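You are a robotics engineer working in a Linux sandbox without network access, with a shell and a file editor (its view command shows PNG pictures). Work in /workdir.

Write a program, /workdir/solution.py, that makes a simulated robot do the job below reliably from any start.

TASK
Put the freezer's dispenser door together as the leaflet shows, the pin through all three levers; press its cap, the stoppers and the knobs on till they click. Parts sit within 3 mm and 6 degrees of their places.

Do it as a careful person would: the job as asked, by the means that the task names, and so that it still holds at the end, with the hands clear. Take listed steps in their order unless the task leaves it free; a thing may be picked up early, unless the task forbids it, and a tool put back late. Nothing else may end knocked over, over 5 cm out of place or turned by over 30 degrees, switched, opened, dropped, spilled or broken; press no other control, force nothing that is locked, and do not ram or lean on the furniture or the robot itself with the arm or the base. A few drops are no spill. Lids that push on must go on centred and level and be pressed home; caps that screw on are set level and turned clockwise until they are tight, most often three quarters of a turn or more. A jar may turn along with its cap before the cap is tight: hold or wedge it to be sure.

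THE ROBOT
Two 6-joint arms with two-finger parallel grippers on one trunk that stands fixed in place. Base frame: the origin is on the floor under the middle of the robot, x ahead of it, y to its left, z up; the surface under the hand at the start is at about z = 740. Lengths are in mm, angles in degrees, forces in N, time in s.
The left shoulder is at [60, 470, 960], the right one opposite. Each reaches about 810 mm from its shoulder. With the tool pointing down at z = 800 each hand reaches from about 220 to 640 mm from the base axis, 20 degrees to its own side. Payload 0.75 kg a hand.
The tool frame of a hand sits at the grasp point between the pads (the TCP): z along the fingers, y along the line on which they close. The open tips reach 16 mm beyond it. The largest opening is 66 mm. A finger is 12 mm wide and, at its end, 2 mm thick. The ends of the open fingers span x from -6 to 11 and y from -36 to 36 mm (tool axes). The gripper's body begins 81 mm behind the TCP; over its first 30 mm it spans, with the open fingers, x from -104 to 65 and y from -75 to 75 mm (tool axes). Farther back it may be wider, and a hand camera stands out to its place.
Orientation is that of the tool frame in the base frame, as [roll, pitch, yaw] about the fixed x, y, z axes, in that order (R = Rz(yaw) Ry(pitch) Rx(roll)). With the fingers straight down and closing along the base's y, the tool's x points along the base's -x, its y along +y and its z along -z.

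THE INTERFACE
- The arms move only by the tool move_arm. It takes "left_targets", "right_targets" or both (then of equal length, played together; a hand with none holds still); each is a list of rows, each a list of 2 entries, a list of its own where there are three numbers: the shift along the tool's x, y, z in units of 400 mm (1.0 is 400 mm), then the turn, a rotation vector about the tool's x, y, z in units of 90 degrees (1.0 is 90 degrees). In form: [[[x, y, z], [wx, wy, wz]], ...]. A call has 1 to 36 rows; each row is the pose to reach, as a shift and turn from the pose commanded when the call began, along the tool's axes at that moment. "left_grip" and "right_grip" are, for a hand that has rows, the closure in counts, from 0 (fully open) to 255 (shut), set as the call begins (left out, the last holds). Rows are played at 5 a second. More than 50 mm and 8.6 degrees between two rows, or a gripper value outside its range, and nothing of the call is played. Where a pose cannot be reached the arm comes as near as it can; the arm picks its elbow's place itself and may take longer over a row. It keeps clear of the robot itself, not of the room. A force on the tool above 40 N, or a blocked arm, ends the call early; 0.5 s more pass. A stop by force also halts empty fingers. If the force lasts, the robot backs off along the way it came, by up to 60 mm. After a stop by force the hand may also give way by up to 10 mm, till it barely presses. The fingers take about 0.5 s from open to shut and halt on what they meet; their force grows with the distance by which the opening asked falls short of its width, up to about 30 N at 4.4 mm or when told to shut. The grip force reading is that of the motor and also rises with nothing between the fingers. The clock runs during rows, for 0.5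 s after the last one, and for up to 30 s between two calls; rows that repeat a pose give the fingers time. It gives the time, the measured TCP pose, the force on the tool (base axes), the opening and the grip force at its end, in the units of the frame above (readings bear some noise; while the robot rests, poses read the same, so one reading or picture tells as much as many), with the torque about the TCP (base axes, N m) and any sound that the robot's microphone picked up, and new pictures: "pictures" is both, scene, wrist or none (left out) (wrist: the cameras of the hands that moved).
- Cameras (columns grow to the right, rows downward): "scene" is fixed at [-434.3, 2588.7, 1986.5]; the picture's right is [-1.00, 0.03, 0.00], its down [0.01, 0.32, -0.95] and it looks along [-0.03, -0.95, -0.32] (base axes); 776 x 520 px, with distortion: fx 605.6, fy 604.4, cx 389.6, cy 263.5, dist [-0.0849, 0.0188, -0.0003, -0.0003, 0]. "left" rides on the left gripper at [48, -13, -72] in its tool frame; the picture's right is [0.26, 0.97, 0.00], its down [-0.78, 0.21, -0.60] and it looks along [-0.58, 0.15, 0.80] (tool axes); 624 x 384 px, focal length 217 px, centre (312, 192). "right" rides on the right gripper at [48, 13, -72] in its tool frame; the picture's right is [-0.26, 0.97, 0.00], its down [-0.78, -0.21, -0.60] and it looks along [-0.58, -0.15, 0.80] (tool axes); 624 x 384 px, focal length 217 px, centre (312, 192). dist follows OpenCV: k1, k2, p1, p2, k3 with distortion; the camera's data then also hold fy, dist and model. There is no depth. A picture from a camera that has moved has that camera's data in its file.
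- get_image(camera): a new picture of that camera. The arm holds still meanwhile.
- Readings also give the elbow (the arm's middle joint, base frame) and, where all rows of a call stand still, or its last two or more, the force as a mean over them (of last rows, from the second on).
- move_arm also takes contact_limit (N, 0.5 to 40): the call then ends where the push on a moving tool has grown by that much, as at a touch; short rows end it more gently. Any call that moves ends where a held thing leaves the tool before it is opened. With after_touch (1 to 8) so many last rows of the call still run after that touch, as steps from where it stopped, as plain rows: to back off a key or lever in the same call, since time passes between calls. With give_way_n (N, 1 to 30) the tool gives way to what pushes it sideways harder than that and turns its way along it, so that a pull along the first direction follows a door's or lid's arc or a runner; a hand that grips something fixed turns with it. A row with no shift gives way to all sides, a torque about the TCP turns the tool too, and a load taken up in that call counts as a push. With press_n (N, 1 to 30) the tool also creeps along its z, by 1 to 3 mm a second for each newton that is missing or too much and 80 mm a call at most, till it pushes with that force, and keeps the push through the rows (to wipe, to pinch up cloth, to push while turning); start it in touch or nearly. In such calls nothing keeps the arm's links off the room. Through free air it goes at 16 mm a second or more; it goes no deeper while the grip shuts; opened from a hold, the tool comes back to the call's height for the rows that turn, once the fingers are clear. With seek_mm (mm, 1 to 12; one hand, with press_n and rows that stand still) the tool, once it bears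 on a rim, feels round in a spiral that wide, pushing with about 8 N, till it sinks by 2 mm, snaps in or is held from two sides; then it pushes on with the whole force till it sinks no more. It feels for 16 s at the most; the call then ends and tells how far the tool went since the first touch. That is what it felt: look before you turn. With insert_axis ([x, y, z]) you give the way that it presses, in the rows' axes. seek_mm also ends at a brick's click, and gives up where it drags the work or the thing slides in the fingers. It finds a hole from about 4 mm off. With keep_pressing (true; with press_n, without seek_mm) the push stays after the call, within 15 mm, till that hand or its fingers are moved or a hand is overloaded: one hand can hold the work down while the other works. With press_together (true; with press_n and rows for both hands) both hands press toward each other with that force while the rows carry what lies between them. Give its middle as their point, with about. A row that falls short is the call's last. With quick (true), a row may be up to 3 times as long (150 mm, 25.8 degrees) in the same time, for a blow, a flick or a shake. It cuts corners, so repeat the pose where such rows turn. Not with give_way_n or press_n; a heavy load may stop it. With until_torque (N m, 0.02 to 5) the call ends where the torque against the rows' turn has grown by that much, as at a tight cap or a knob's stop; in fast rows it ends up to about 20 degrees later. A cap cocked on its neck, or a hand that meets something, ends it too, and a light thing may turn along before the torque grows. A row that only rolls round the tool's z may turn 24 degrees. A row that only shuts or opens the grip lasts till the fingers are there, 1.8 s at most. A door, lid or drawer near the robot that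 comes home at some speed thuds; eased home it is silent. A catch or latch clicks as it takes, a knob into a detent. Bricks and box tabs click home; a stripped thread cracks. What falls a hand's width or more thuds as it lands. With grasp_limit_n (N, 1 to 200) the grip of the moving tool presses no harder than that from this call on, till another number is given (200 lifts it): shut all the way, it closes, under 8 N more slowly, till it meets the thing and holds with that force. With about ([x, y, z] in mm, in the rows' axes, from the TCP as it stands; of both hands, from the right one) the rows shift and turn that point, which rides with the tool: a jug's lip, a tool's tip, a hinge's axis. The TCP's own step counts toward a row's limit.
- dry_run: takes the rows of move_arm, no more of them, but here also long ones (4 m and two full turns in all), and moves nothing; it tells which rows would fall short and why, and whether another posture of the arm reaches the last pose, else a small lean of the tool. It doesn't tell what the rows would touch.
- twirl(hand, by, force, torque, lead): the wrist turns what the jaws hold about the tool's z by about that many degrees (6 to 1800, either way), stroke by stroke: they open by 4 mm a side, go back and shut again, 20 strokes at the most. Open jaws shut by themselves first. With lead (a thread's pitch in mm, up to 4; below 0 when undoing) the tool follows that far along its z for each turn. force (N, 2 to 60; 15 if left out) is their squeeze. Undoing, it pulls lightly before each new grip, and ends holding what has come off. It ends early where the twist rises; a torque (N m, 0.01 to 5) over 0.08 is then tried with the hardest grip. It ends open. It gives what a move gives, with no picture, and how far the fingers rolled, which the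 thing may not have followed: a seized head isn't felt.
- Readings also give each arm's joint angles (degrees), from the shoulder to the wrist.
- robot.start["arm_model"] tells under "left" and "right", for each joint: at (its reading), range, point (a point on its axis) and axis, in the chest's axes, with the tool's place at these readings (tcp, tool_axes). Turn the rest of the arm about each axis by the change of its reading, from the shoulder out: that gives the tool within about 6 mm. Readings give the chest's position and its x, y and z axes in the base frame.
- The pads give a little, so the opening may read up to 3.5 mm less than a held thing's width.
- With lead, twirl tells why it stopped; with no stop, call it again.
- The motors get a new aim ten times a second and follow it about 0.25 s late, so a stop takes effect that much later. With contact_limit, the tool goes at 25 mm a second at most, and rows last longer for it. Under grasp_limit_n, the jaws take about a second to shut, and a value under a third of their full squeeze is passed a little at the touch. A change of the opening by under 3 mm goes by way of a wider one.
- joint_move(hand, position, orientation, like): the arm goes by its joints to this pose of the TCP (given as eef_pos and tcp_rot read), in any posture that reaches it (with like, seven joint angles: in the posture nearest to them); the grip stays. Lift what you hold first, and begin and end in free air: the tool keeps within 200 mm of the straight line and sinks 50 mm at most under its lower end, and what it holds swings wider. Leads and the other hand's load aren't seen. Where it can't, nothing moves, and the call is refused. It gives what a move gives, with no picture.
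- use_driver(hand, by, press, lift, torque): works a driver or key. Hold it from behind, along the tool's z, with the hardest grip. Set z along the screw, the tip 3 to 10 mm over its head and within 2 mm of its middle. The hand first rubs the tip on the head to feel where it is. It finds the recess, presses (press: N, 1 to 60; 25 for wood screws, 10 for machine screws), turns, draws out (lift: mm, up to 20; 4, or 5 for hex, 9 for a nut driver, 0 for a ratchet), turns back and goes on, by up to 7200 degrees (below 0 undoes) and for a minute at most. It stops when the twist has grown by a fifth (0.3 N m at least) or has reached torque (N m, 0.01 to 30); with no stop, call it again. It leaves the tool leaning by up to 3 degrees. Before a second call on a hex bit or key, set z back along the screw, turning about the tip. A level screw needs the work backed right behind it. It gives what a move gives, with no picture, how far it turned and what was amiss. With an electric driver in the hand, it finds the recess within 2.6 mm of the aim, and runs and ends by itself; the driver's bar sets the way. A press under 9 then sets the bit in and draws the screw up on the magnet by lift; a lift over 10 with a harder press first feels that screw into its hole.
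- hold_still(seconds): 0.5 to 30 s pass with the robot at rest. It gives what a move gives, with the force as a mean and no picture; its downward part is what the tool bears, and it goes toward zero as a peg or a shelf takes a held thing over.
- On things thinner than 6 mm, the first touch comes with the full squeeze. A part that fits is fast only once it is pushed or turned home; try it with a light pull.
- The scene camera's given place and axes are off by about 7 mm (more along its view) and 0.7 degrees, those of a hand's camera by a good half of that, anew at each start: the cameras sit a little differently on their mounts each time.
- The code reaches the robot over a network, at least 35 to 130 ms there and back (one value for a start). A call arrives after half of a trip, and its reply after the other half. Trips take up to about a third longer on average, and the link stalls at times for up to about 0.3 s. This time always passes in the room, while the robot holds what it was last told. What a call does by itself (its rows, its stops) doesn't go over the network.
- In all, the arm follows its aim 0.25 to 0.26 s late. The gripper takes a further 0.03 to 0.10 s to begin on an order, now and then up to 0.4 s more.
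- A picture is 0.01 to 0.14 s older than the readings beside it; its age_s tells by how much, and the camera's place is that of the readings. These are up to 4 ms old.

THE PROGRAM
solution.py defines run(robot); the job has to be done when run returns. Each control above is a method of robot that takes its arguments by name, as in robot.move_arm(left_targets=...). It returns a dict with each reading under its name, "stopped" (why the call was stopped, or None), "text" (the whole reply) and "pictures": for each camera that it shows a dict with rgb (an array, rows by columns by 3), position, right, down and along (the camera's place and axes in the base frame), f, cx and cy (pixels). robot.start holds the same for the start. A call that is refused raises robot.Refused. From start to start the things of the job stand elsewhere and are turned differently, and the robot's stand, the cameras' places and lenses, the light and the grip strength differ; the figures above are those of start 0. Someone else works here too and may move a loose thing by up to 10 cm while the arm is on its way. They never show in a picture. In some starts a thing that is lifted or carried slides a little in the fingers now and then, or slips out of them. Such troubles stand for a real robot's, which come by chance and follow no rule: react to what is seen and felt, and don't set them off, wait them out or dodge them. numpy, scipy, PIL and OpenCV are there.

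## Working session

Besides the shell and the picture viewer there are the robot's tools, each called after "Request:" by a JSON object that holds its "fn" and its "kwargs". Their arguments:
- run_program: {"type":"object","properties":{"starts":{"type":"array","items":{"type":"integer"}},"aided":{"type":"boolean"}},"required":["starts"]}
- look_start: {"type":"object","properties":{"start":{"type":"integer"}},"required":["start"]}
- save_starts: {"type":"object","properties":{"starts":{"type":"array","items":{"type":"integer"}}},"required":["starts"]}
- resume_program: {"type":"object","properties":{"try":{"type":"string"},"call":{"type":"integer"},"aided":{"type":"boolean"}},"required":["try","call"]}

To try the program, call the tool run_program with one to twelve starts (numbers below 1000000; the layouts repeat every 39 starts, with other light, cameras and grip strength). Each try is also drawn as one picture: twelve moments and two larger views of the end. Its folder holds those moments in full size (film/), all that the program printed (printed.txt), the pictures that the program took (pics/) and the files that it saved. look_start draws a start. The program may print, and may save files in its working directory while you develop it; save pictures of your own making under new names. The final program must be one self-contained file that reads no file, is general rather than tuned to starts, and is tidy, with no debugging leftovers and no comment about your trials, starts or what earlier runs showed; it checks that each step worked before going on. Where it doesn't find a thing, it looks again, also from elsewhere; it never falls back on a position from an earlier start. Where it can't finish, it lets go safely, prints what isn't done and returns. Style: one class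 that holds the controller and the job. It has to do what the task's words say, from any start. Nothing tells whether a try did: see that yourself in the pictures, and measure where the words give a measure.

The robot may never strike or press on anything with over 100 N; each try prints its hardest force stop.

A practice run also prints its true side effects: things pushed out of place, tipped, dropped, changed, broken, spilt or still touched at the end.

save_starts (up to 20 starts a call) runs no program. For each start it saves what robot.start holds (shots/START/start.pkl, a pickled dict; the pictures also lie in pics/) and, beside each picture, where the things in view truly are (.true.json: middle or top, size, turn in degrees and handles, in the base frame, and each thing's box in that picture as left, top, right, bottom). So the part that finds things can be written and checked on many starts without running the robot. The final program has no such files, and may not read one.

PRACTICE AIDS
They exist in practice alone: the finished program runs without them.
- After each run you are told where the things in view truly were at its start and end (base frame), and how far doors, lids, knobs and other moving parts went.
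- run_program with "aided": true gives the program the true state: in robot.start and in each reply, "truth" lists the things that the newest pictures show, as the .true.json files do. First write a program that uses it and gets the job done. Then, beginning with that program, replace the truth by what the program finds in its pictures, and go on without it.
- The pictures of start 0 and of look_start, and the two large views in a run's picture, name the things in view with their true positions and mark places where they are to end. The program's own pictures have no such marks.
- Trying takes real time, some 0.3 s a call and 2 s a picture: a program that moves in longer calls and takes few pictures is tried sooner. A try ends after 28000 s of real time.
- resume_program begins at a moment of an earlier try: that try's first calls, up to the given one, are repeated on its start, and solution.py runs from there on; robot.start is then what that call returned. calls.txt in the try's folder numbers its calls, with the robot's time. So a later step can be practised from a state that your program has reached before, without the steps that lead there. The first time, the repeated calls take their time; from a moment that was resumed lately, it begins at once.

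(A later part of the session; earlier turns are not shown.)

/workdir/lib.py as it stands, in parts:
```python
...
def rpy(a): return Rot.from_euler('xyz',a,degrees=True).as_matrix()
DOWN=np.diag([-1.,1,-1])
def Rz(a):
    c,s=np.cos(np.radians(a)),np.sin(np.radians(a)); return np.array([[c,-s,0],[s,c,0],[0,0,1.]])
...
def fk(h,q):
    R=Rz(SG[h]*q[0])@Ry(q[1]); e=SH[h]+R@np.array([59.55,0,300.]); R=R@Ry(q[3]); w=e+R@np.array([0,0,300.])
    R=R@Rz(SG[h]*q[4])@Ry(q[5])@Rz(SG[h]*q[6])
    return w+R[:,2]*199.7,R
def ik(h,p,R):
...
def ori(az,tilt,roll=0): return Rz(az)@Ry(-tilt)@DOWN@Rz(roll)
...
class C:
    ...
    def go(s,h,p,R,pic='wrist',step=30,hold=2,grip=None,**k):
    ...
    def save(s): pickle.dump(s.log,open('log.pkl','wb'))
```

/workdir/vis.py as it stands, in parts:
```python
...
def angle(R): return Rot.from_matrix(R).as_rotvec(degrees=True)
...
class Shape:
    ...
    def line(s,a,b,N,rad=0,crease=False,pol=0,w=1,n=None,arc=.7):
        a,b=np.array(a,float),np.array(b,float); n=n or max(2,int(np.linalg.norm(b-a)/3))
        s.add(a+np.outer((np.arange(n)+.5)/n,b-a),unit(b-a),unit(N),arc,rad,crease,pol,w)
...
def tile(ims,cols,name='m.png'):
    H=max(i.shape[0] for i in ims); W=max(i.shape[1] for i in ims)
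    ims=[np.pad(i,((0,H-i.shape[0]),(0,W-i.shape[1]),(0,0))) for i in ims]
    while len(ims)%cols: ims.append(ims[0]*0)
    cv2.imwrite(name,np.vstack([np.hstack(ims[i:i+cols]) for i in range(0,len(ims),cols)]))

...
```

Request:
{"fn": "run_program", "kwargs": {"starts": [0,6]}}

```text
start 0: the program ran to its end; ended at 202 s after 152 calls; force stops 0; side effects: none; picture: runs/007_start0/film.png
truly, at the start (base frame, mm): draw valve middle [541.0, 178.0, 784.0], turned 156.0 degrees; draw lever middle [661.0, 234.0, 785.0], turned -46.0 degrees; twist valve middle [565.0, 367.0, 784.0], turned -74.0 degrees; draw lever middle [461.0, 257.0, 785.0], turned -121.0 degrees; draw valve middle [522.0, 282.0, 784.0], turned 99.0 degrees; draw lever middle [313.0, 282.0, 785.0], turned -40.0 degrees; pivot pin middle [345.0, -226.0, 762.0], turned 0.0 degrees; lever knob middle [621.0, -230.0, 761.0], turned 145.0 degrees; lever knob middle [428.0, -201.0, 761.0], turned 148.0 degrees; lever knob middle [587.0, -360.0, 761.0], turned -145.0 degrees; prime stopper middle [594.0, 123.0, 764.0], turned 110.0 degrees; prime stopper middle [606.0, -309.0, 764.0], turned 151.0 degrees; pin cap middle [447.0, 406.0, 752.0], turned -20.0 degrees; dispenser door middle [469.0, 0.0, 809.0], turned -90.0 degrees
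truly, at the end (base frame, mm): draw valve middle [541.0, 178.0, 784.0], turned 156.0 degrees; draw lever middle [661.0, 234.0, 785.0], turned -46.0 degrees; twist valve middle [565.0, 367.0, 784.0], turned -74.0 degrees; draw lever middle [461.0, 257.0, 785.0], turned -121.0 degrees; draw valve middle [522.0, 282.0, 784.0], turned 99.0 degrees; draw lever middle [313.0, 282.0, 785.0], turned -40.0 degrees; pivot pin middle [345.0, -226.0, 762.0], turned 0.0 degrees; lever knob middle [621.0, -230.0, 761.0], turned 145.0 degrees; lever knob middle [428.0, -201.0, 761.0], turned 148.0 degrees; lever knob middle [587.0, -360.0, 761.0], turned -145.0 degrees; prime stopper middle [594.0, 123.0, 764.0], turned 110.0 degrees; prime stopper middle [606.0, -309.0, 764.0], turned 151.0 degrees; pin cap middle [447.0, 406.0, 752.0], turned -20.0 degrees; dispenser door middle [469.0, 0.0, 809.0], turned -90.0 degrees; leaflet middle [790.0, -77.0, 873.0], turned -96.0 degrees
 [-1.5, -1.5, -1.1]
right_ft_torque: [0.02, 0.01, 0.04]
right_grip_width: 66.2
right_finger_force: 0.1
right_joint angles: [53.5, 24.2, 0.0, 66.1, -0.2, 91.1, 53.2]
right_elbow: [166.9, -326.2, 1210.0]
chest position: [0.0, -0.1, 959.9]
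chest axes: [[1.0, 0.0, 0.0], [0.0, 1.0, 0.0], [0.0, 0.0, 1.0]]

start 6: the program ran to its end; ended at 203 s after 152 calls; force stops 0; side effects: none; picture: runs/007_start6/film.png
truly, at the start (base frame, mm): draw valve middle [612.0, 365.0, 784.0], turned 117.0 degrees; draw lever middle [495.0, 230.0, 785.0], turned 68.0 degrees; twist valve middle [358.0, 143.0, 784.0], turned 73.0 degrees; draw lever middle [387.0, 305.0, 785.0], turned -163.0 degrees; draw valve middle [386.0, -40.0, 784.0], turned 148.0 degrees; draw lever middle [623.0, 141.0, 785.0], turned 144.0 degrees; pivot pin middle [345.0, -226.0, 762.0], turned 0.0 degrees; lever knob middle [714.0, -233.0, 761.0], turned -50.0 degrees; lever knob middle [403.0, -166.0, 761.0], turned 41.0 degrees; lever knob middle [563.0, -376.0, 761.0], turned -80.0 degrees; prime stopper middle [582.0, -95.0, 764.0], turned 31.0 degrees; prime stopper middle [610.0, 48.0, 764.0], turned 96.0 degrees; pin cap middle [318.0, -81.0, 752.0], turned -33.0 degrees; dispenser door middle [469.0, 0.0, 809.0], turned -90.0 degrees
truly, at the end (base frame, mm): draw valve middle [612.0, 365.0, 784.0], turned 117.0 degrees; draw lever middle [495.0, 230.0, 785.0], turned 68.0 degrees; twist valve middle [358.0, 143.0, 784.0], turned 73.0 degrees; draw lever middle [387.0, 305.0, 785.0], turned -163.0 degrees; draw valve middle [386.0, -40.0, 784.0], turned 148.0 degrees; draw lever middle [623.0, 141.0, 785.0], turned 144.0 degrees; pivot pin middle [345.0, -226.0, 762.0], turned 0.0 degrees; lever knob middle [714.0, -233.0, 761.0], turned -50.0 degrees; lever knob middle [403.0, -166.0, 761.0], turned 41.0 degrees; lever knob middle [563.0, -376.0, 761.0], turned -80.0 degrees; prime stopper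 middle [582.0, -95.0, 764.0], turned 31.0 degrees; prime stopper middle [610.0, 48.0, 764.0], turned 96.0 degrees; pin cap middle [318.0, -81.0, 752.0], turned -33.0 degrees; dispenser door middle [469.0, 0.0, 809.0], turned -90.0 degrees; leaflet middle [791.0, 44.0, 873.0], turned -96.0 degrees
e: [1.3, -1.1, 0.2]
right_ft_torque: [0.0, 0.08, -0.01]
right_grip_width: 66.4
right_finger_force: 0.0
right_joint angles: [41.5, 10.7, 0.0, 80.2, -0.1, 90.2, 41.0]
right_elbow: [146.2, -395.3, 1243.5]
chest position: [-0.2, 0.1, 960.0]
chest axes: [[1.0, 0.0, 0.0], [0.0, 1.0, 0.0], [0.0, 0.0, 1.0]]
```

```bash
cd /workdir && cat > fr.py <<'E'
from vis import *
J=[0,1,3,4,5,6]
def jac(h,q):
    p,R=fk(h,q); M=[]
    for j in J:
        d=q.copy(); d[j]+=.01; p1,R1=fk(h,d); M.append(np.r_[(p1-p)/1000,np.radians(angle(R1@R.T))]/np.radians(.01))
    return np.array(M).T
def qs(r):
    h=r['hand']; return ik(h,*r['cmd']),ik(h,r[h+'_eef_pos'],rpy(r[h+'_tcp_rot']))
if __name__=='__main__':
  for s in (0,6):
    L=pickle.load(open(f'runs/007_start{s}/log.pkl','rb')); q0=qs(L[1])[0]
    for i,r in enumerate(L):
        if r.get('tag') in ('loop','rest','sync') and s==0 and (i<22 or i%3==0 or i>48):
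            h=r['hand']; qc,q=qs(r); tau=jac(h,q).T@np.r_[r[h+'_ft_force'],r[h+'_ft_torque']]
            print(r['tag'][0],round((qc-q0)[0],2),(q-qc)[J],tau)
    X=[];Y=[];D=[];prev=None
    for r in L:
        if r.get('tag') in ('rand','cal'):
            h=r['hand']; qc,q=qs(r)
            if q is None: continue
            X.append((q-qc)[J]); Y.append(jac(h,q).T@np.r_[r[h+'_ft_force'],r[h+'_ft_torque']])
    X=np.array(X);Y=np.array(Y)
    print('K',[np.polyfit(np.radians(X[:,j]),Y[:,j],1).round(2).tolist() for j in range(6)])
    print('rand range',X[:40].min(0),X[:40].max(0)); print('cal r',X[40:62].min(0),X[40:62].max(0));print('cal l',X[62:].min(0),X[62:].max(0))
E
python3 fr.py
```

```text
s -19.99 [ 0.3   1.1  -0.03 -0.06  0.31  0.4 ] [ 0.2  -0.42 -1.93  0.14 -0.95  0.06]
s 0.0 [ 0.28  0.54 -0.01 -0.08  0.47  0.51] [ 0.71 -1.23 -1.15  0.23 -0.4   0.  ]
l 0.0 [ 0.27  0.56 -0.01 -0.08  0.45  0.5 ] [ 0.05 -1.08 -1.02  0.04 -0.33  0.06]
l 0.25 [ 0.04  0.55  0.12 -0.33  0.24  0.26] [ 0.13 -1.02 -0.6   0.08 -0.01  0.03]
l 0.5 [-0.2   0.45  0.55 -0.07 -0.12  0.  ] [-0.08 -0.46  0.23 -0.07  0.35 -0.03]
l 0.75 [-0.31  0.25  0.79 -0.25 -0.36 -0.14] [ 0.12 -0.87 -0.2  -0.01  0.21 -0.08]
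l 1.0 [-0.27  0.61  0.89 -0.41  0.17 -0.03] [-0.09  1.29  2.79 -0.09  1.74 -0.08]
l 1.25 [-0.36  0.55  0.98 -0.38  0.02 -0.14] [-0.18  0.97  2.54 -0.16  1.65 -0.07]
l 1.5 [-0.33  0.43  1.13 -0.27 -0.15 -0.17] [-0.16  1.13  2.63 -0.14  1.65 -0.09]
l 1.75 [-0.34  0.33  1.34 -0.18 -0.39 -0.14] [-0.4   0.94  2.44 -0.23  1.63 -0.11]
l 2.0 [-0.31  0.58  0.94 -0.34  0.15 -0.12] [-0.39  0.52  2.12 -0.19  1.54 -0.06]
l 2.25 [-0.22  0.57  1.05 -0.23  0.01 -0.08] [-0.33  1.03  2.71 -0.25  1.78 -0.08]
l 2.5 [-0.37  0.36  1.39 -0.21 -0.26 -0.14] [-0.08  0.75  2.34 -0.16  1.57 -0.08]
l 2.25 [-0.09  0.63  0.95  0.15  0.2   0.11] [0.33 0.9  2.38 0.03 1.58 0.01]
l 2.0 [ 0.19  0.8   0.79  0.22 -0.29  0.42] [ 0.43 -0.62 -0.83  0.21 -0.37  0.07]
l 1.75 [ 0.28  1.03  0.47  0.21 -0.26 -0.08] [-0.27 -0.73 -0.97  0.02 -0.43  0.08]
l 1.5 [ 0.16  1.2   0.31  0.43 -0.05 -0.17] [ 0.31 -0.05 -0.23  0.15 -0.22  0.05]
l 1.25 [ 0.33  1.49  0.09  0.2   0.12 -0.  ] [-0.37 -0.51 -1.69 -0.07 -1.12  0.  ]
l 1.0 [ 0.33  1.69 -0.16  0.09  0.41  0.06] [-0.03 -0.43 -1.    0.07 -0.69  0.08]
l 0.75 [ 0.2   1.79  0.1   0.32  0.16 -0.06] [-0.05 -0.48 -1.92  0.08 -1.36  0.09]
l 0.5 [ 0.33  1.91  0.39  0.08 -0.14  0.08] [ 0.75 -0.57 -2.61  0.29 -1.84  0.04]
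l 0.25 [0.24 2.09 0.17 0.31 0.12 0.01] [ 0.24  0.37 -1.27  0.13 -1.21  0.06]
l -0.5 [ 0.17  2.12  0.25  0.43 -0.07 -0.16] [ 0.21 -0.24 -2.44  0.1  -1.83  0.05]
l -1.25 [ 0.28  2.25 -0.17  0.07  0.54  0.17] [-0.21 -0.05 -2.29 -0.01 -1.79  0.09]
l -2.0 [ 0.22  2.21 -0.05  0.31  0.33  0.11] [ 0.22 -0.37 -2.29  0.09 -1.68  0.07]
l -2.25 [ 0.08  1.94  0.34 -0.04 -0.02  0.  ] [ 0.75 -0.62 -2.58  0.2  -1.77  0.05]
l -1.5 [-0.28  1.35  1.07 -0.16 -0.14 -0.49] [ 0.13  0.71  0.87  0.02  0.45 -0.05]
l -0.75 [-0.18  0.67  1.17 -0.55 -0.01  0.16] [ 0.49  0.86  2.    0.12  1.22 -0.06]
l 0.0 [-0.37  0.46  1.19 -0.08 -0.04 -0.21] [-0.09  0.55  2.41 -0.11  1.71 -0.08]
l 0.75 [-0.4   0.21  1.6  -0.09 -0.44 -0.19] [ 0.33  0.94  2.36  0.02  1.46 -0.09]
l 1.5 [-0.37  0.37  1.39 -0.07 -0.35 -0.2 ] [-0.46  1.28  2.8  -0.25  1.74 -0.09]
l 1.75 [-0.26  0.56  1.05 -0.28  0.07  0.  ] [-0.03  0.88  2.55 -0.13  1.73 -0.1 ]
l 2.0 [-0.33  0.57  1.05 -0.26  0.13  0.02] [-0.14  1.14  2.76 -0.09  1.77 -0.02]
r 2.0 [-0.28  0.58  0.9  -0.15  0.17 -0.07] [-0.14  0.17  1.7  -0.12  1.32 -0.06]
K [[13.95, 0.02], [5.18, 0.1], [185.15, -2.23], [-0.57, 0.02], [-25.87, 0.01], [6.75, 0.0]]
rand range [-0.48  0.13  0.1  -0.29 -0.55 -0.5 ] [0.32 2.13 1.61 0.39 0.4  0.49]
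cal r [-0.46  0.3  -0.37 -0.39 -0.35 -0.58] [0.3  2.37 1.59 0.53 0.68 0.42]
cal l [-0.38  0.12 -0.19 -0.49 -0.54 -0.76] [0.44 2.   1.88 0.51 0.7  0.68]
K [[17.54, -0.01], [-4.67, 0.42], [111.41, -1.33], [-2.54, 0.0], [-42.78, 0.02], [6.33, -0.0]]
rand range [-0.49  0.09 -0.49 -0.44 -0.66 -0.8 ] [0.38 2.36 2.07 0.37 0.66 0.79]
cal r [-0.29 -0.12 -0.41 -0.5  -0.71 -0.82] [0.32 2.6  2.04 0.62 0.69 0.82]
cal l [-0.31  0.1  -0.52 -0.8  -0.61 -0.59] [0.59 2.02 1.74 0.32 0.36 1.17]
```

```bash
cd /workdir && cat > plot.py <<'E'
import numpy as np,cv2
def panel(series,W=400,H=260,title='',lines=False):
    im=np.full((H,W,3),255,np.uint8); X=np.concatenate([s[0] for s in series]); Y=np.concatenate([s[1] for s in series])
    x0,x1,y0,y1=X.min(),X.max()+1e-9,Y.min(),Y.max()+1e-9
    f=lambda x,y:(int(35+(x-x0)/(x1-x0)*(W-45)),int(H-20-(y-y0)/(y1-y0)*(H-40)))
    for t in np.linspace(y0,y1,5): cv2.line(im,f(x0,t),f(x1,t),(225,225,225)); cv2.putText(im,f'{t:.2f}',(0,f(x0,t)[1]),0,.33,(0,0,0))
    for t in np.linspace(x0,x1,5): cv2.line(im,f(t,y0),f(t,y1),(225,225,225)); cv2.putText(im,f'{t:.1f}',(f(t,y0)[0]-12,H-5),0,.33,(0,0,0))
    for k,(x,y) in enumerate(series):
        c=[(255,0,0),(0,0,255),(0,150,0),(0,140,255),(150,0,150),(100,100,0)][k%6]; P=[f(a,b) for a,b in zip(x,y)]
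        for p in P: cv2.circle(im,p,2,c,-1)
        if lines:
            for p,q in zip(P,P[1:]): cv2.line(im,p,q,c,1,cv2.LINE_AA)
    cv2.putText(im,title,(45,12),0,.45,(0,0,0)); return im
E
python3 - <<'E'
from fr import *; from plot import panel
ims=[]
for s in (0,6):
    L=pickle.load(open(f'runs/007_start{s}/log.pkl','rb')); S={'rand':[],'loop':[],'cal':[]}
    for a,r in zip(L,L[1:]):
        if r.get('tag') in S and a['hand']==r['hand']:
            qc,q=qs(r); qp=qs(a)[1]
            if q is not None and qp is not None: S[r['tag']].append(np.r_[(q-qp)[J].clip(-5,5),(q-qc)[J]])
    for j in (0,1,2,4): ims.append(panel([(np.array(v)[:,j],np.array(v)[:,6+j]) for v in S.values()],W=380,title=f's{s} j{J[j]+1} err vs moved'))
tile(ims,4)
E
```

```text
(no output)
```

View /workdir/m.png

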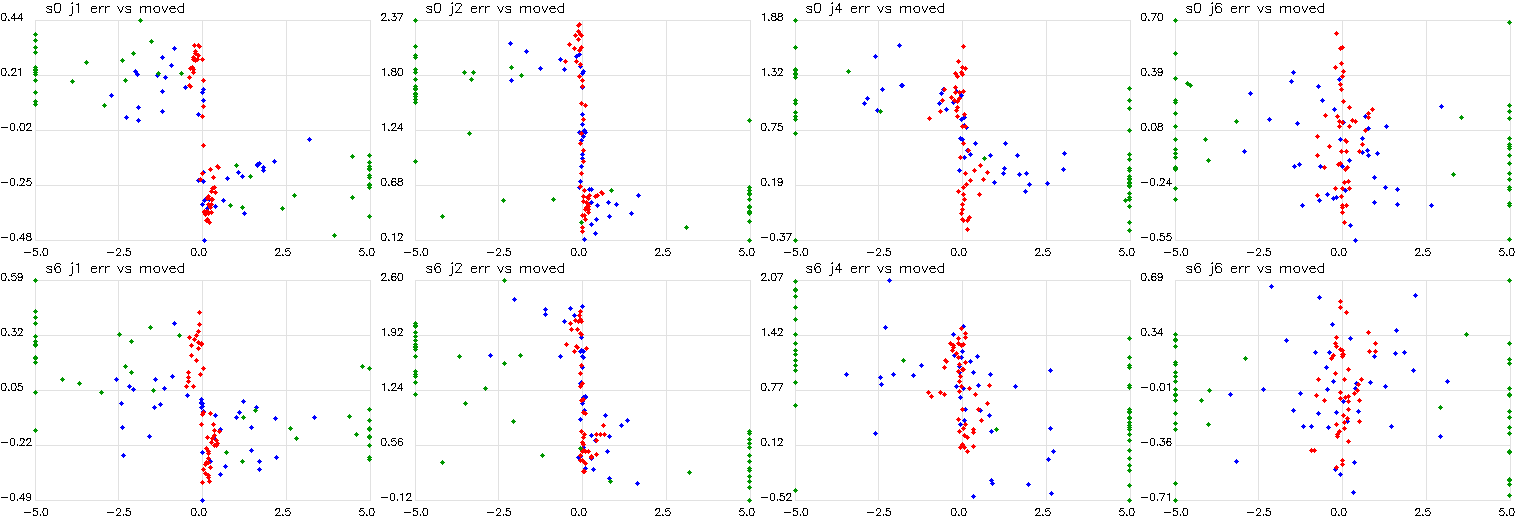

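```bash
cd /workdir && cat > solution.py <<'E'
import sys; sys.path.insert(0,'/workdir')
from lib import *
J=[0,1,3,4,5,6]
def run(robot):
    c=C(robot)
    def sync(h,p,R):
        r=robot.joint_move(hand=h,position=list(map(float,p)),orientation=list(Rot.from_matrix(R).as_euler('xyz',degrees=True)))
        c.cmd[h]=(np.array(p,float),R); r['hand']=h; r['cmd']=c.cmd[h]; r['tag']='sync'; c.log.append(r); return r
    def goq(h,q,tag,pic=None,hold=0,n=None):
        r=c.go(h,*fk(h,q),pic=pic,hold=hold); r['tag']=tag; return r
    sync('left',[330,330,1010],DOWN)
    h='right'; p=np.array([440,-60,930.]); R=ori(45,25); sync(h,p,R); q0=ik(h,p,R)
    for j,amp in ((5,1.5),(1,2.5),(3,2.5),(0,1)):
        e=np.eye(7)[j]; goq(h,q0,'x')
        for a in list(np.arange(1,13))+list(np.arange(11,-8,-1)): goq(h,q0+e*a*amp/12,f'j{j+1}')
    for n,d in (('rad',Rz(45)[:,0]),('z',np.array([0,0,1.]))):
        goq(h,q0,'x')
        for a in list(np.arange(1,16))+list(np.arange(14,-15,-1)): c.go(h,p+d*a*(1 if n=='rad' else 1.5),R,pic=None,hold=0)['tag']=n
    for k in range(8):
        c.go(h,p+[0,0,30],R,pic=None,hold=0)['tag']='x'; c.go(h,p,R,pic=None,hold=0,step=10)['tag']='rep'
    c.save()
E
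```

```text
(no output)
```

Request:
{"fn": "run_program", "kwargs": {"starts": [0], "aided": true}}

```text
start 0: the program ran to its end; ended at 205 s after 236 calls; force stops 0; side effects: none; picture: runs/008_start0/film.png
truly, at the start (base frame, mm): draw valve middle [541.0, 178.0, 784.0], turned 156.0 degrees; draw lever middle [661.0, 234.0, 785.0], turned -46.0 degrees; twist valve middle [565.0, 367.0, 784.0], turned -74.0 degrees; draw lever middle [461.0, 257.0, 785.0], turned -121.0 degrees; draw valve middle [522.0, 282.0, 784.0], turned 99.0 degrees; draw lever middle [313.0, 282.0, 785.0], turned -40.0 degrees; pivot pin middle [345.0, -226.0, 762.0], turned 0.0 degrees; lever knob middle [621.0, -230.0, 761.0], turned 145.0 degrees; lever knob middle [428.0, -201.0, 761.0], turned 148.0 degrees; lever knob middle [587.0, -360.0, 761.0], turned -145.0 degrees; prime stopper middle [594.0, 123.0, 764.0], turned 110.0 degrees; prime stopper middle [606.0, -309.0, 764.0], turned 151.0 degrees; pin cap middle [447.0, 406.0, 752.0], turned -20.0 degrees; dispenser door middle [469.0, 0.0, 809.0], turned -90.0 degrees
truly, at the end (base frame, mm): draw valve middle [541.0, 178.0, 784.0], turned 156.0 degrees; draw lever middle [661.0, 234.0, 785.0], turned -46.0 degrees; twist valve middle [565.0, 367.0, 784.0], turned -74.0 degrees; draw lever middle [461.0, 257.0, 785.0], turned -121.0 degrees; draw valve middle [522.0, 282.0, 784.0], turned 99.0 degrees; draw lever middle [313.0, 282.0, 785.0], turned -40.0 degrees; pivot pin middle [345.0, -226.0, 762.0], turned 0.0 degrees; lever knob middle [621.0, -230.0, 761.0], turned 145.0 degrees; lever knob middle [428.0, -201.0, 761.0], turned 148.0 degrees; prime stopper middle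 [594.0, 123.0, 764.0], turned 110.0 degrees; pin cap middle [447.0, 406.0, 752.0], turned -20.0 degrees; dispenser door middle [469.0, 0.0, 809.0], turned -90.0 degrees; leaflet middle [790.0, -77.0, 873.0], turned -96.0 degrees
```

```bash
cd /workdir && python3 - <<'E'
from fr import *; from plot import panel
import glob
L=pickle.load(open(sorted(glob.glob('runs/*_start0/log.pkl'))[-1],'rb')); q0=qs(L[1])[0]; p0=L[1]['cmd'][0]
ims=[]
for tag in ('j6','j2','j4','j1','rad','z'):
    R=[r for r in L if r['tag']==tag]; Q=np.array([qs(r) for r in R])-q0; t=np.arange(len(R))
    if tag[0]=='j':
        j=int(tag[1])-1; ims.append(panel([(t,Q[:,0,j])]+[(t,Q[:,1,k]) for k in (1,3,5,0)],W=500,title=tag+' cmd(b) q2(r) q4(g) q6(o) q1(p)',lines=True))
    else:
        ims.append(panel([(t,Q[:,1,k]-Q[:,0,k]) for k in (0,1,3,5)],W=500,title=tag+' err q1(b) q2(r) q4(g) q6(o)',lines=True))
        P=np.array([np.r_[Rz(-45)@(r['cmd'][0]-p0),Rz(-45)@(r['right_eef_pos']-p0)] for r in R]); k=0 if tag=='rad' else 2
        ims.append(panel([(t,P[:,k]),(t,P[:,3]),(t,P[:,5])],W=500,title=tag+' cmd(b) rad(r) z(g)',lines=True))
tile(ims,3)
for r in L:
    if r['tag']=='rep': print(np.array(r['right_eef_pos'])-p0,(qs(r)[1]-q0)[J])
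E
```

```text
[-0.2 -0.5 -5.4] [-0.08  0.64 -0.22  0.23  0.37 -0.22]
[-0.2 -0.4 -5.5] [-0.07  0.66 -0.23  0.23  0.36 -0.21]
[-0.5 -0.7 -5.9] [-0.07  0.66 -0.17  0.23  0.41 -0.21]
[-0.1 -0.5 -6.1] [-0.09  0.75 -0.29  0.24  0.43 -0.23]
[ 0.2 -0.4 -5.6] [-0.11  0.72 -0.31  0.25  0.38 -0.25]
[-0.4 -0.4 -5.5] [-0.05  0.64 -0.19  0.22  0.34 -0.18]
[-0.2 -0.3 -5.7] [-0.06  0.69 -0.24  0.22  0.34 -0.2 ]
[ 0.1  0.1 -5.7] [-0.06  0.78 -0.39  0.22  0.4  -0.19]
```

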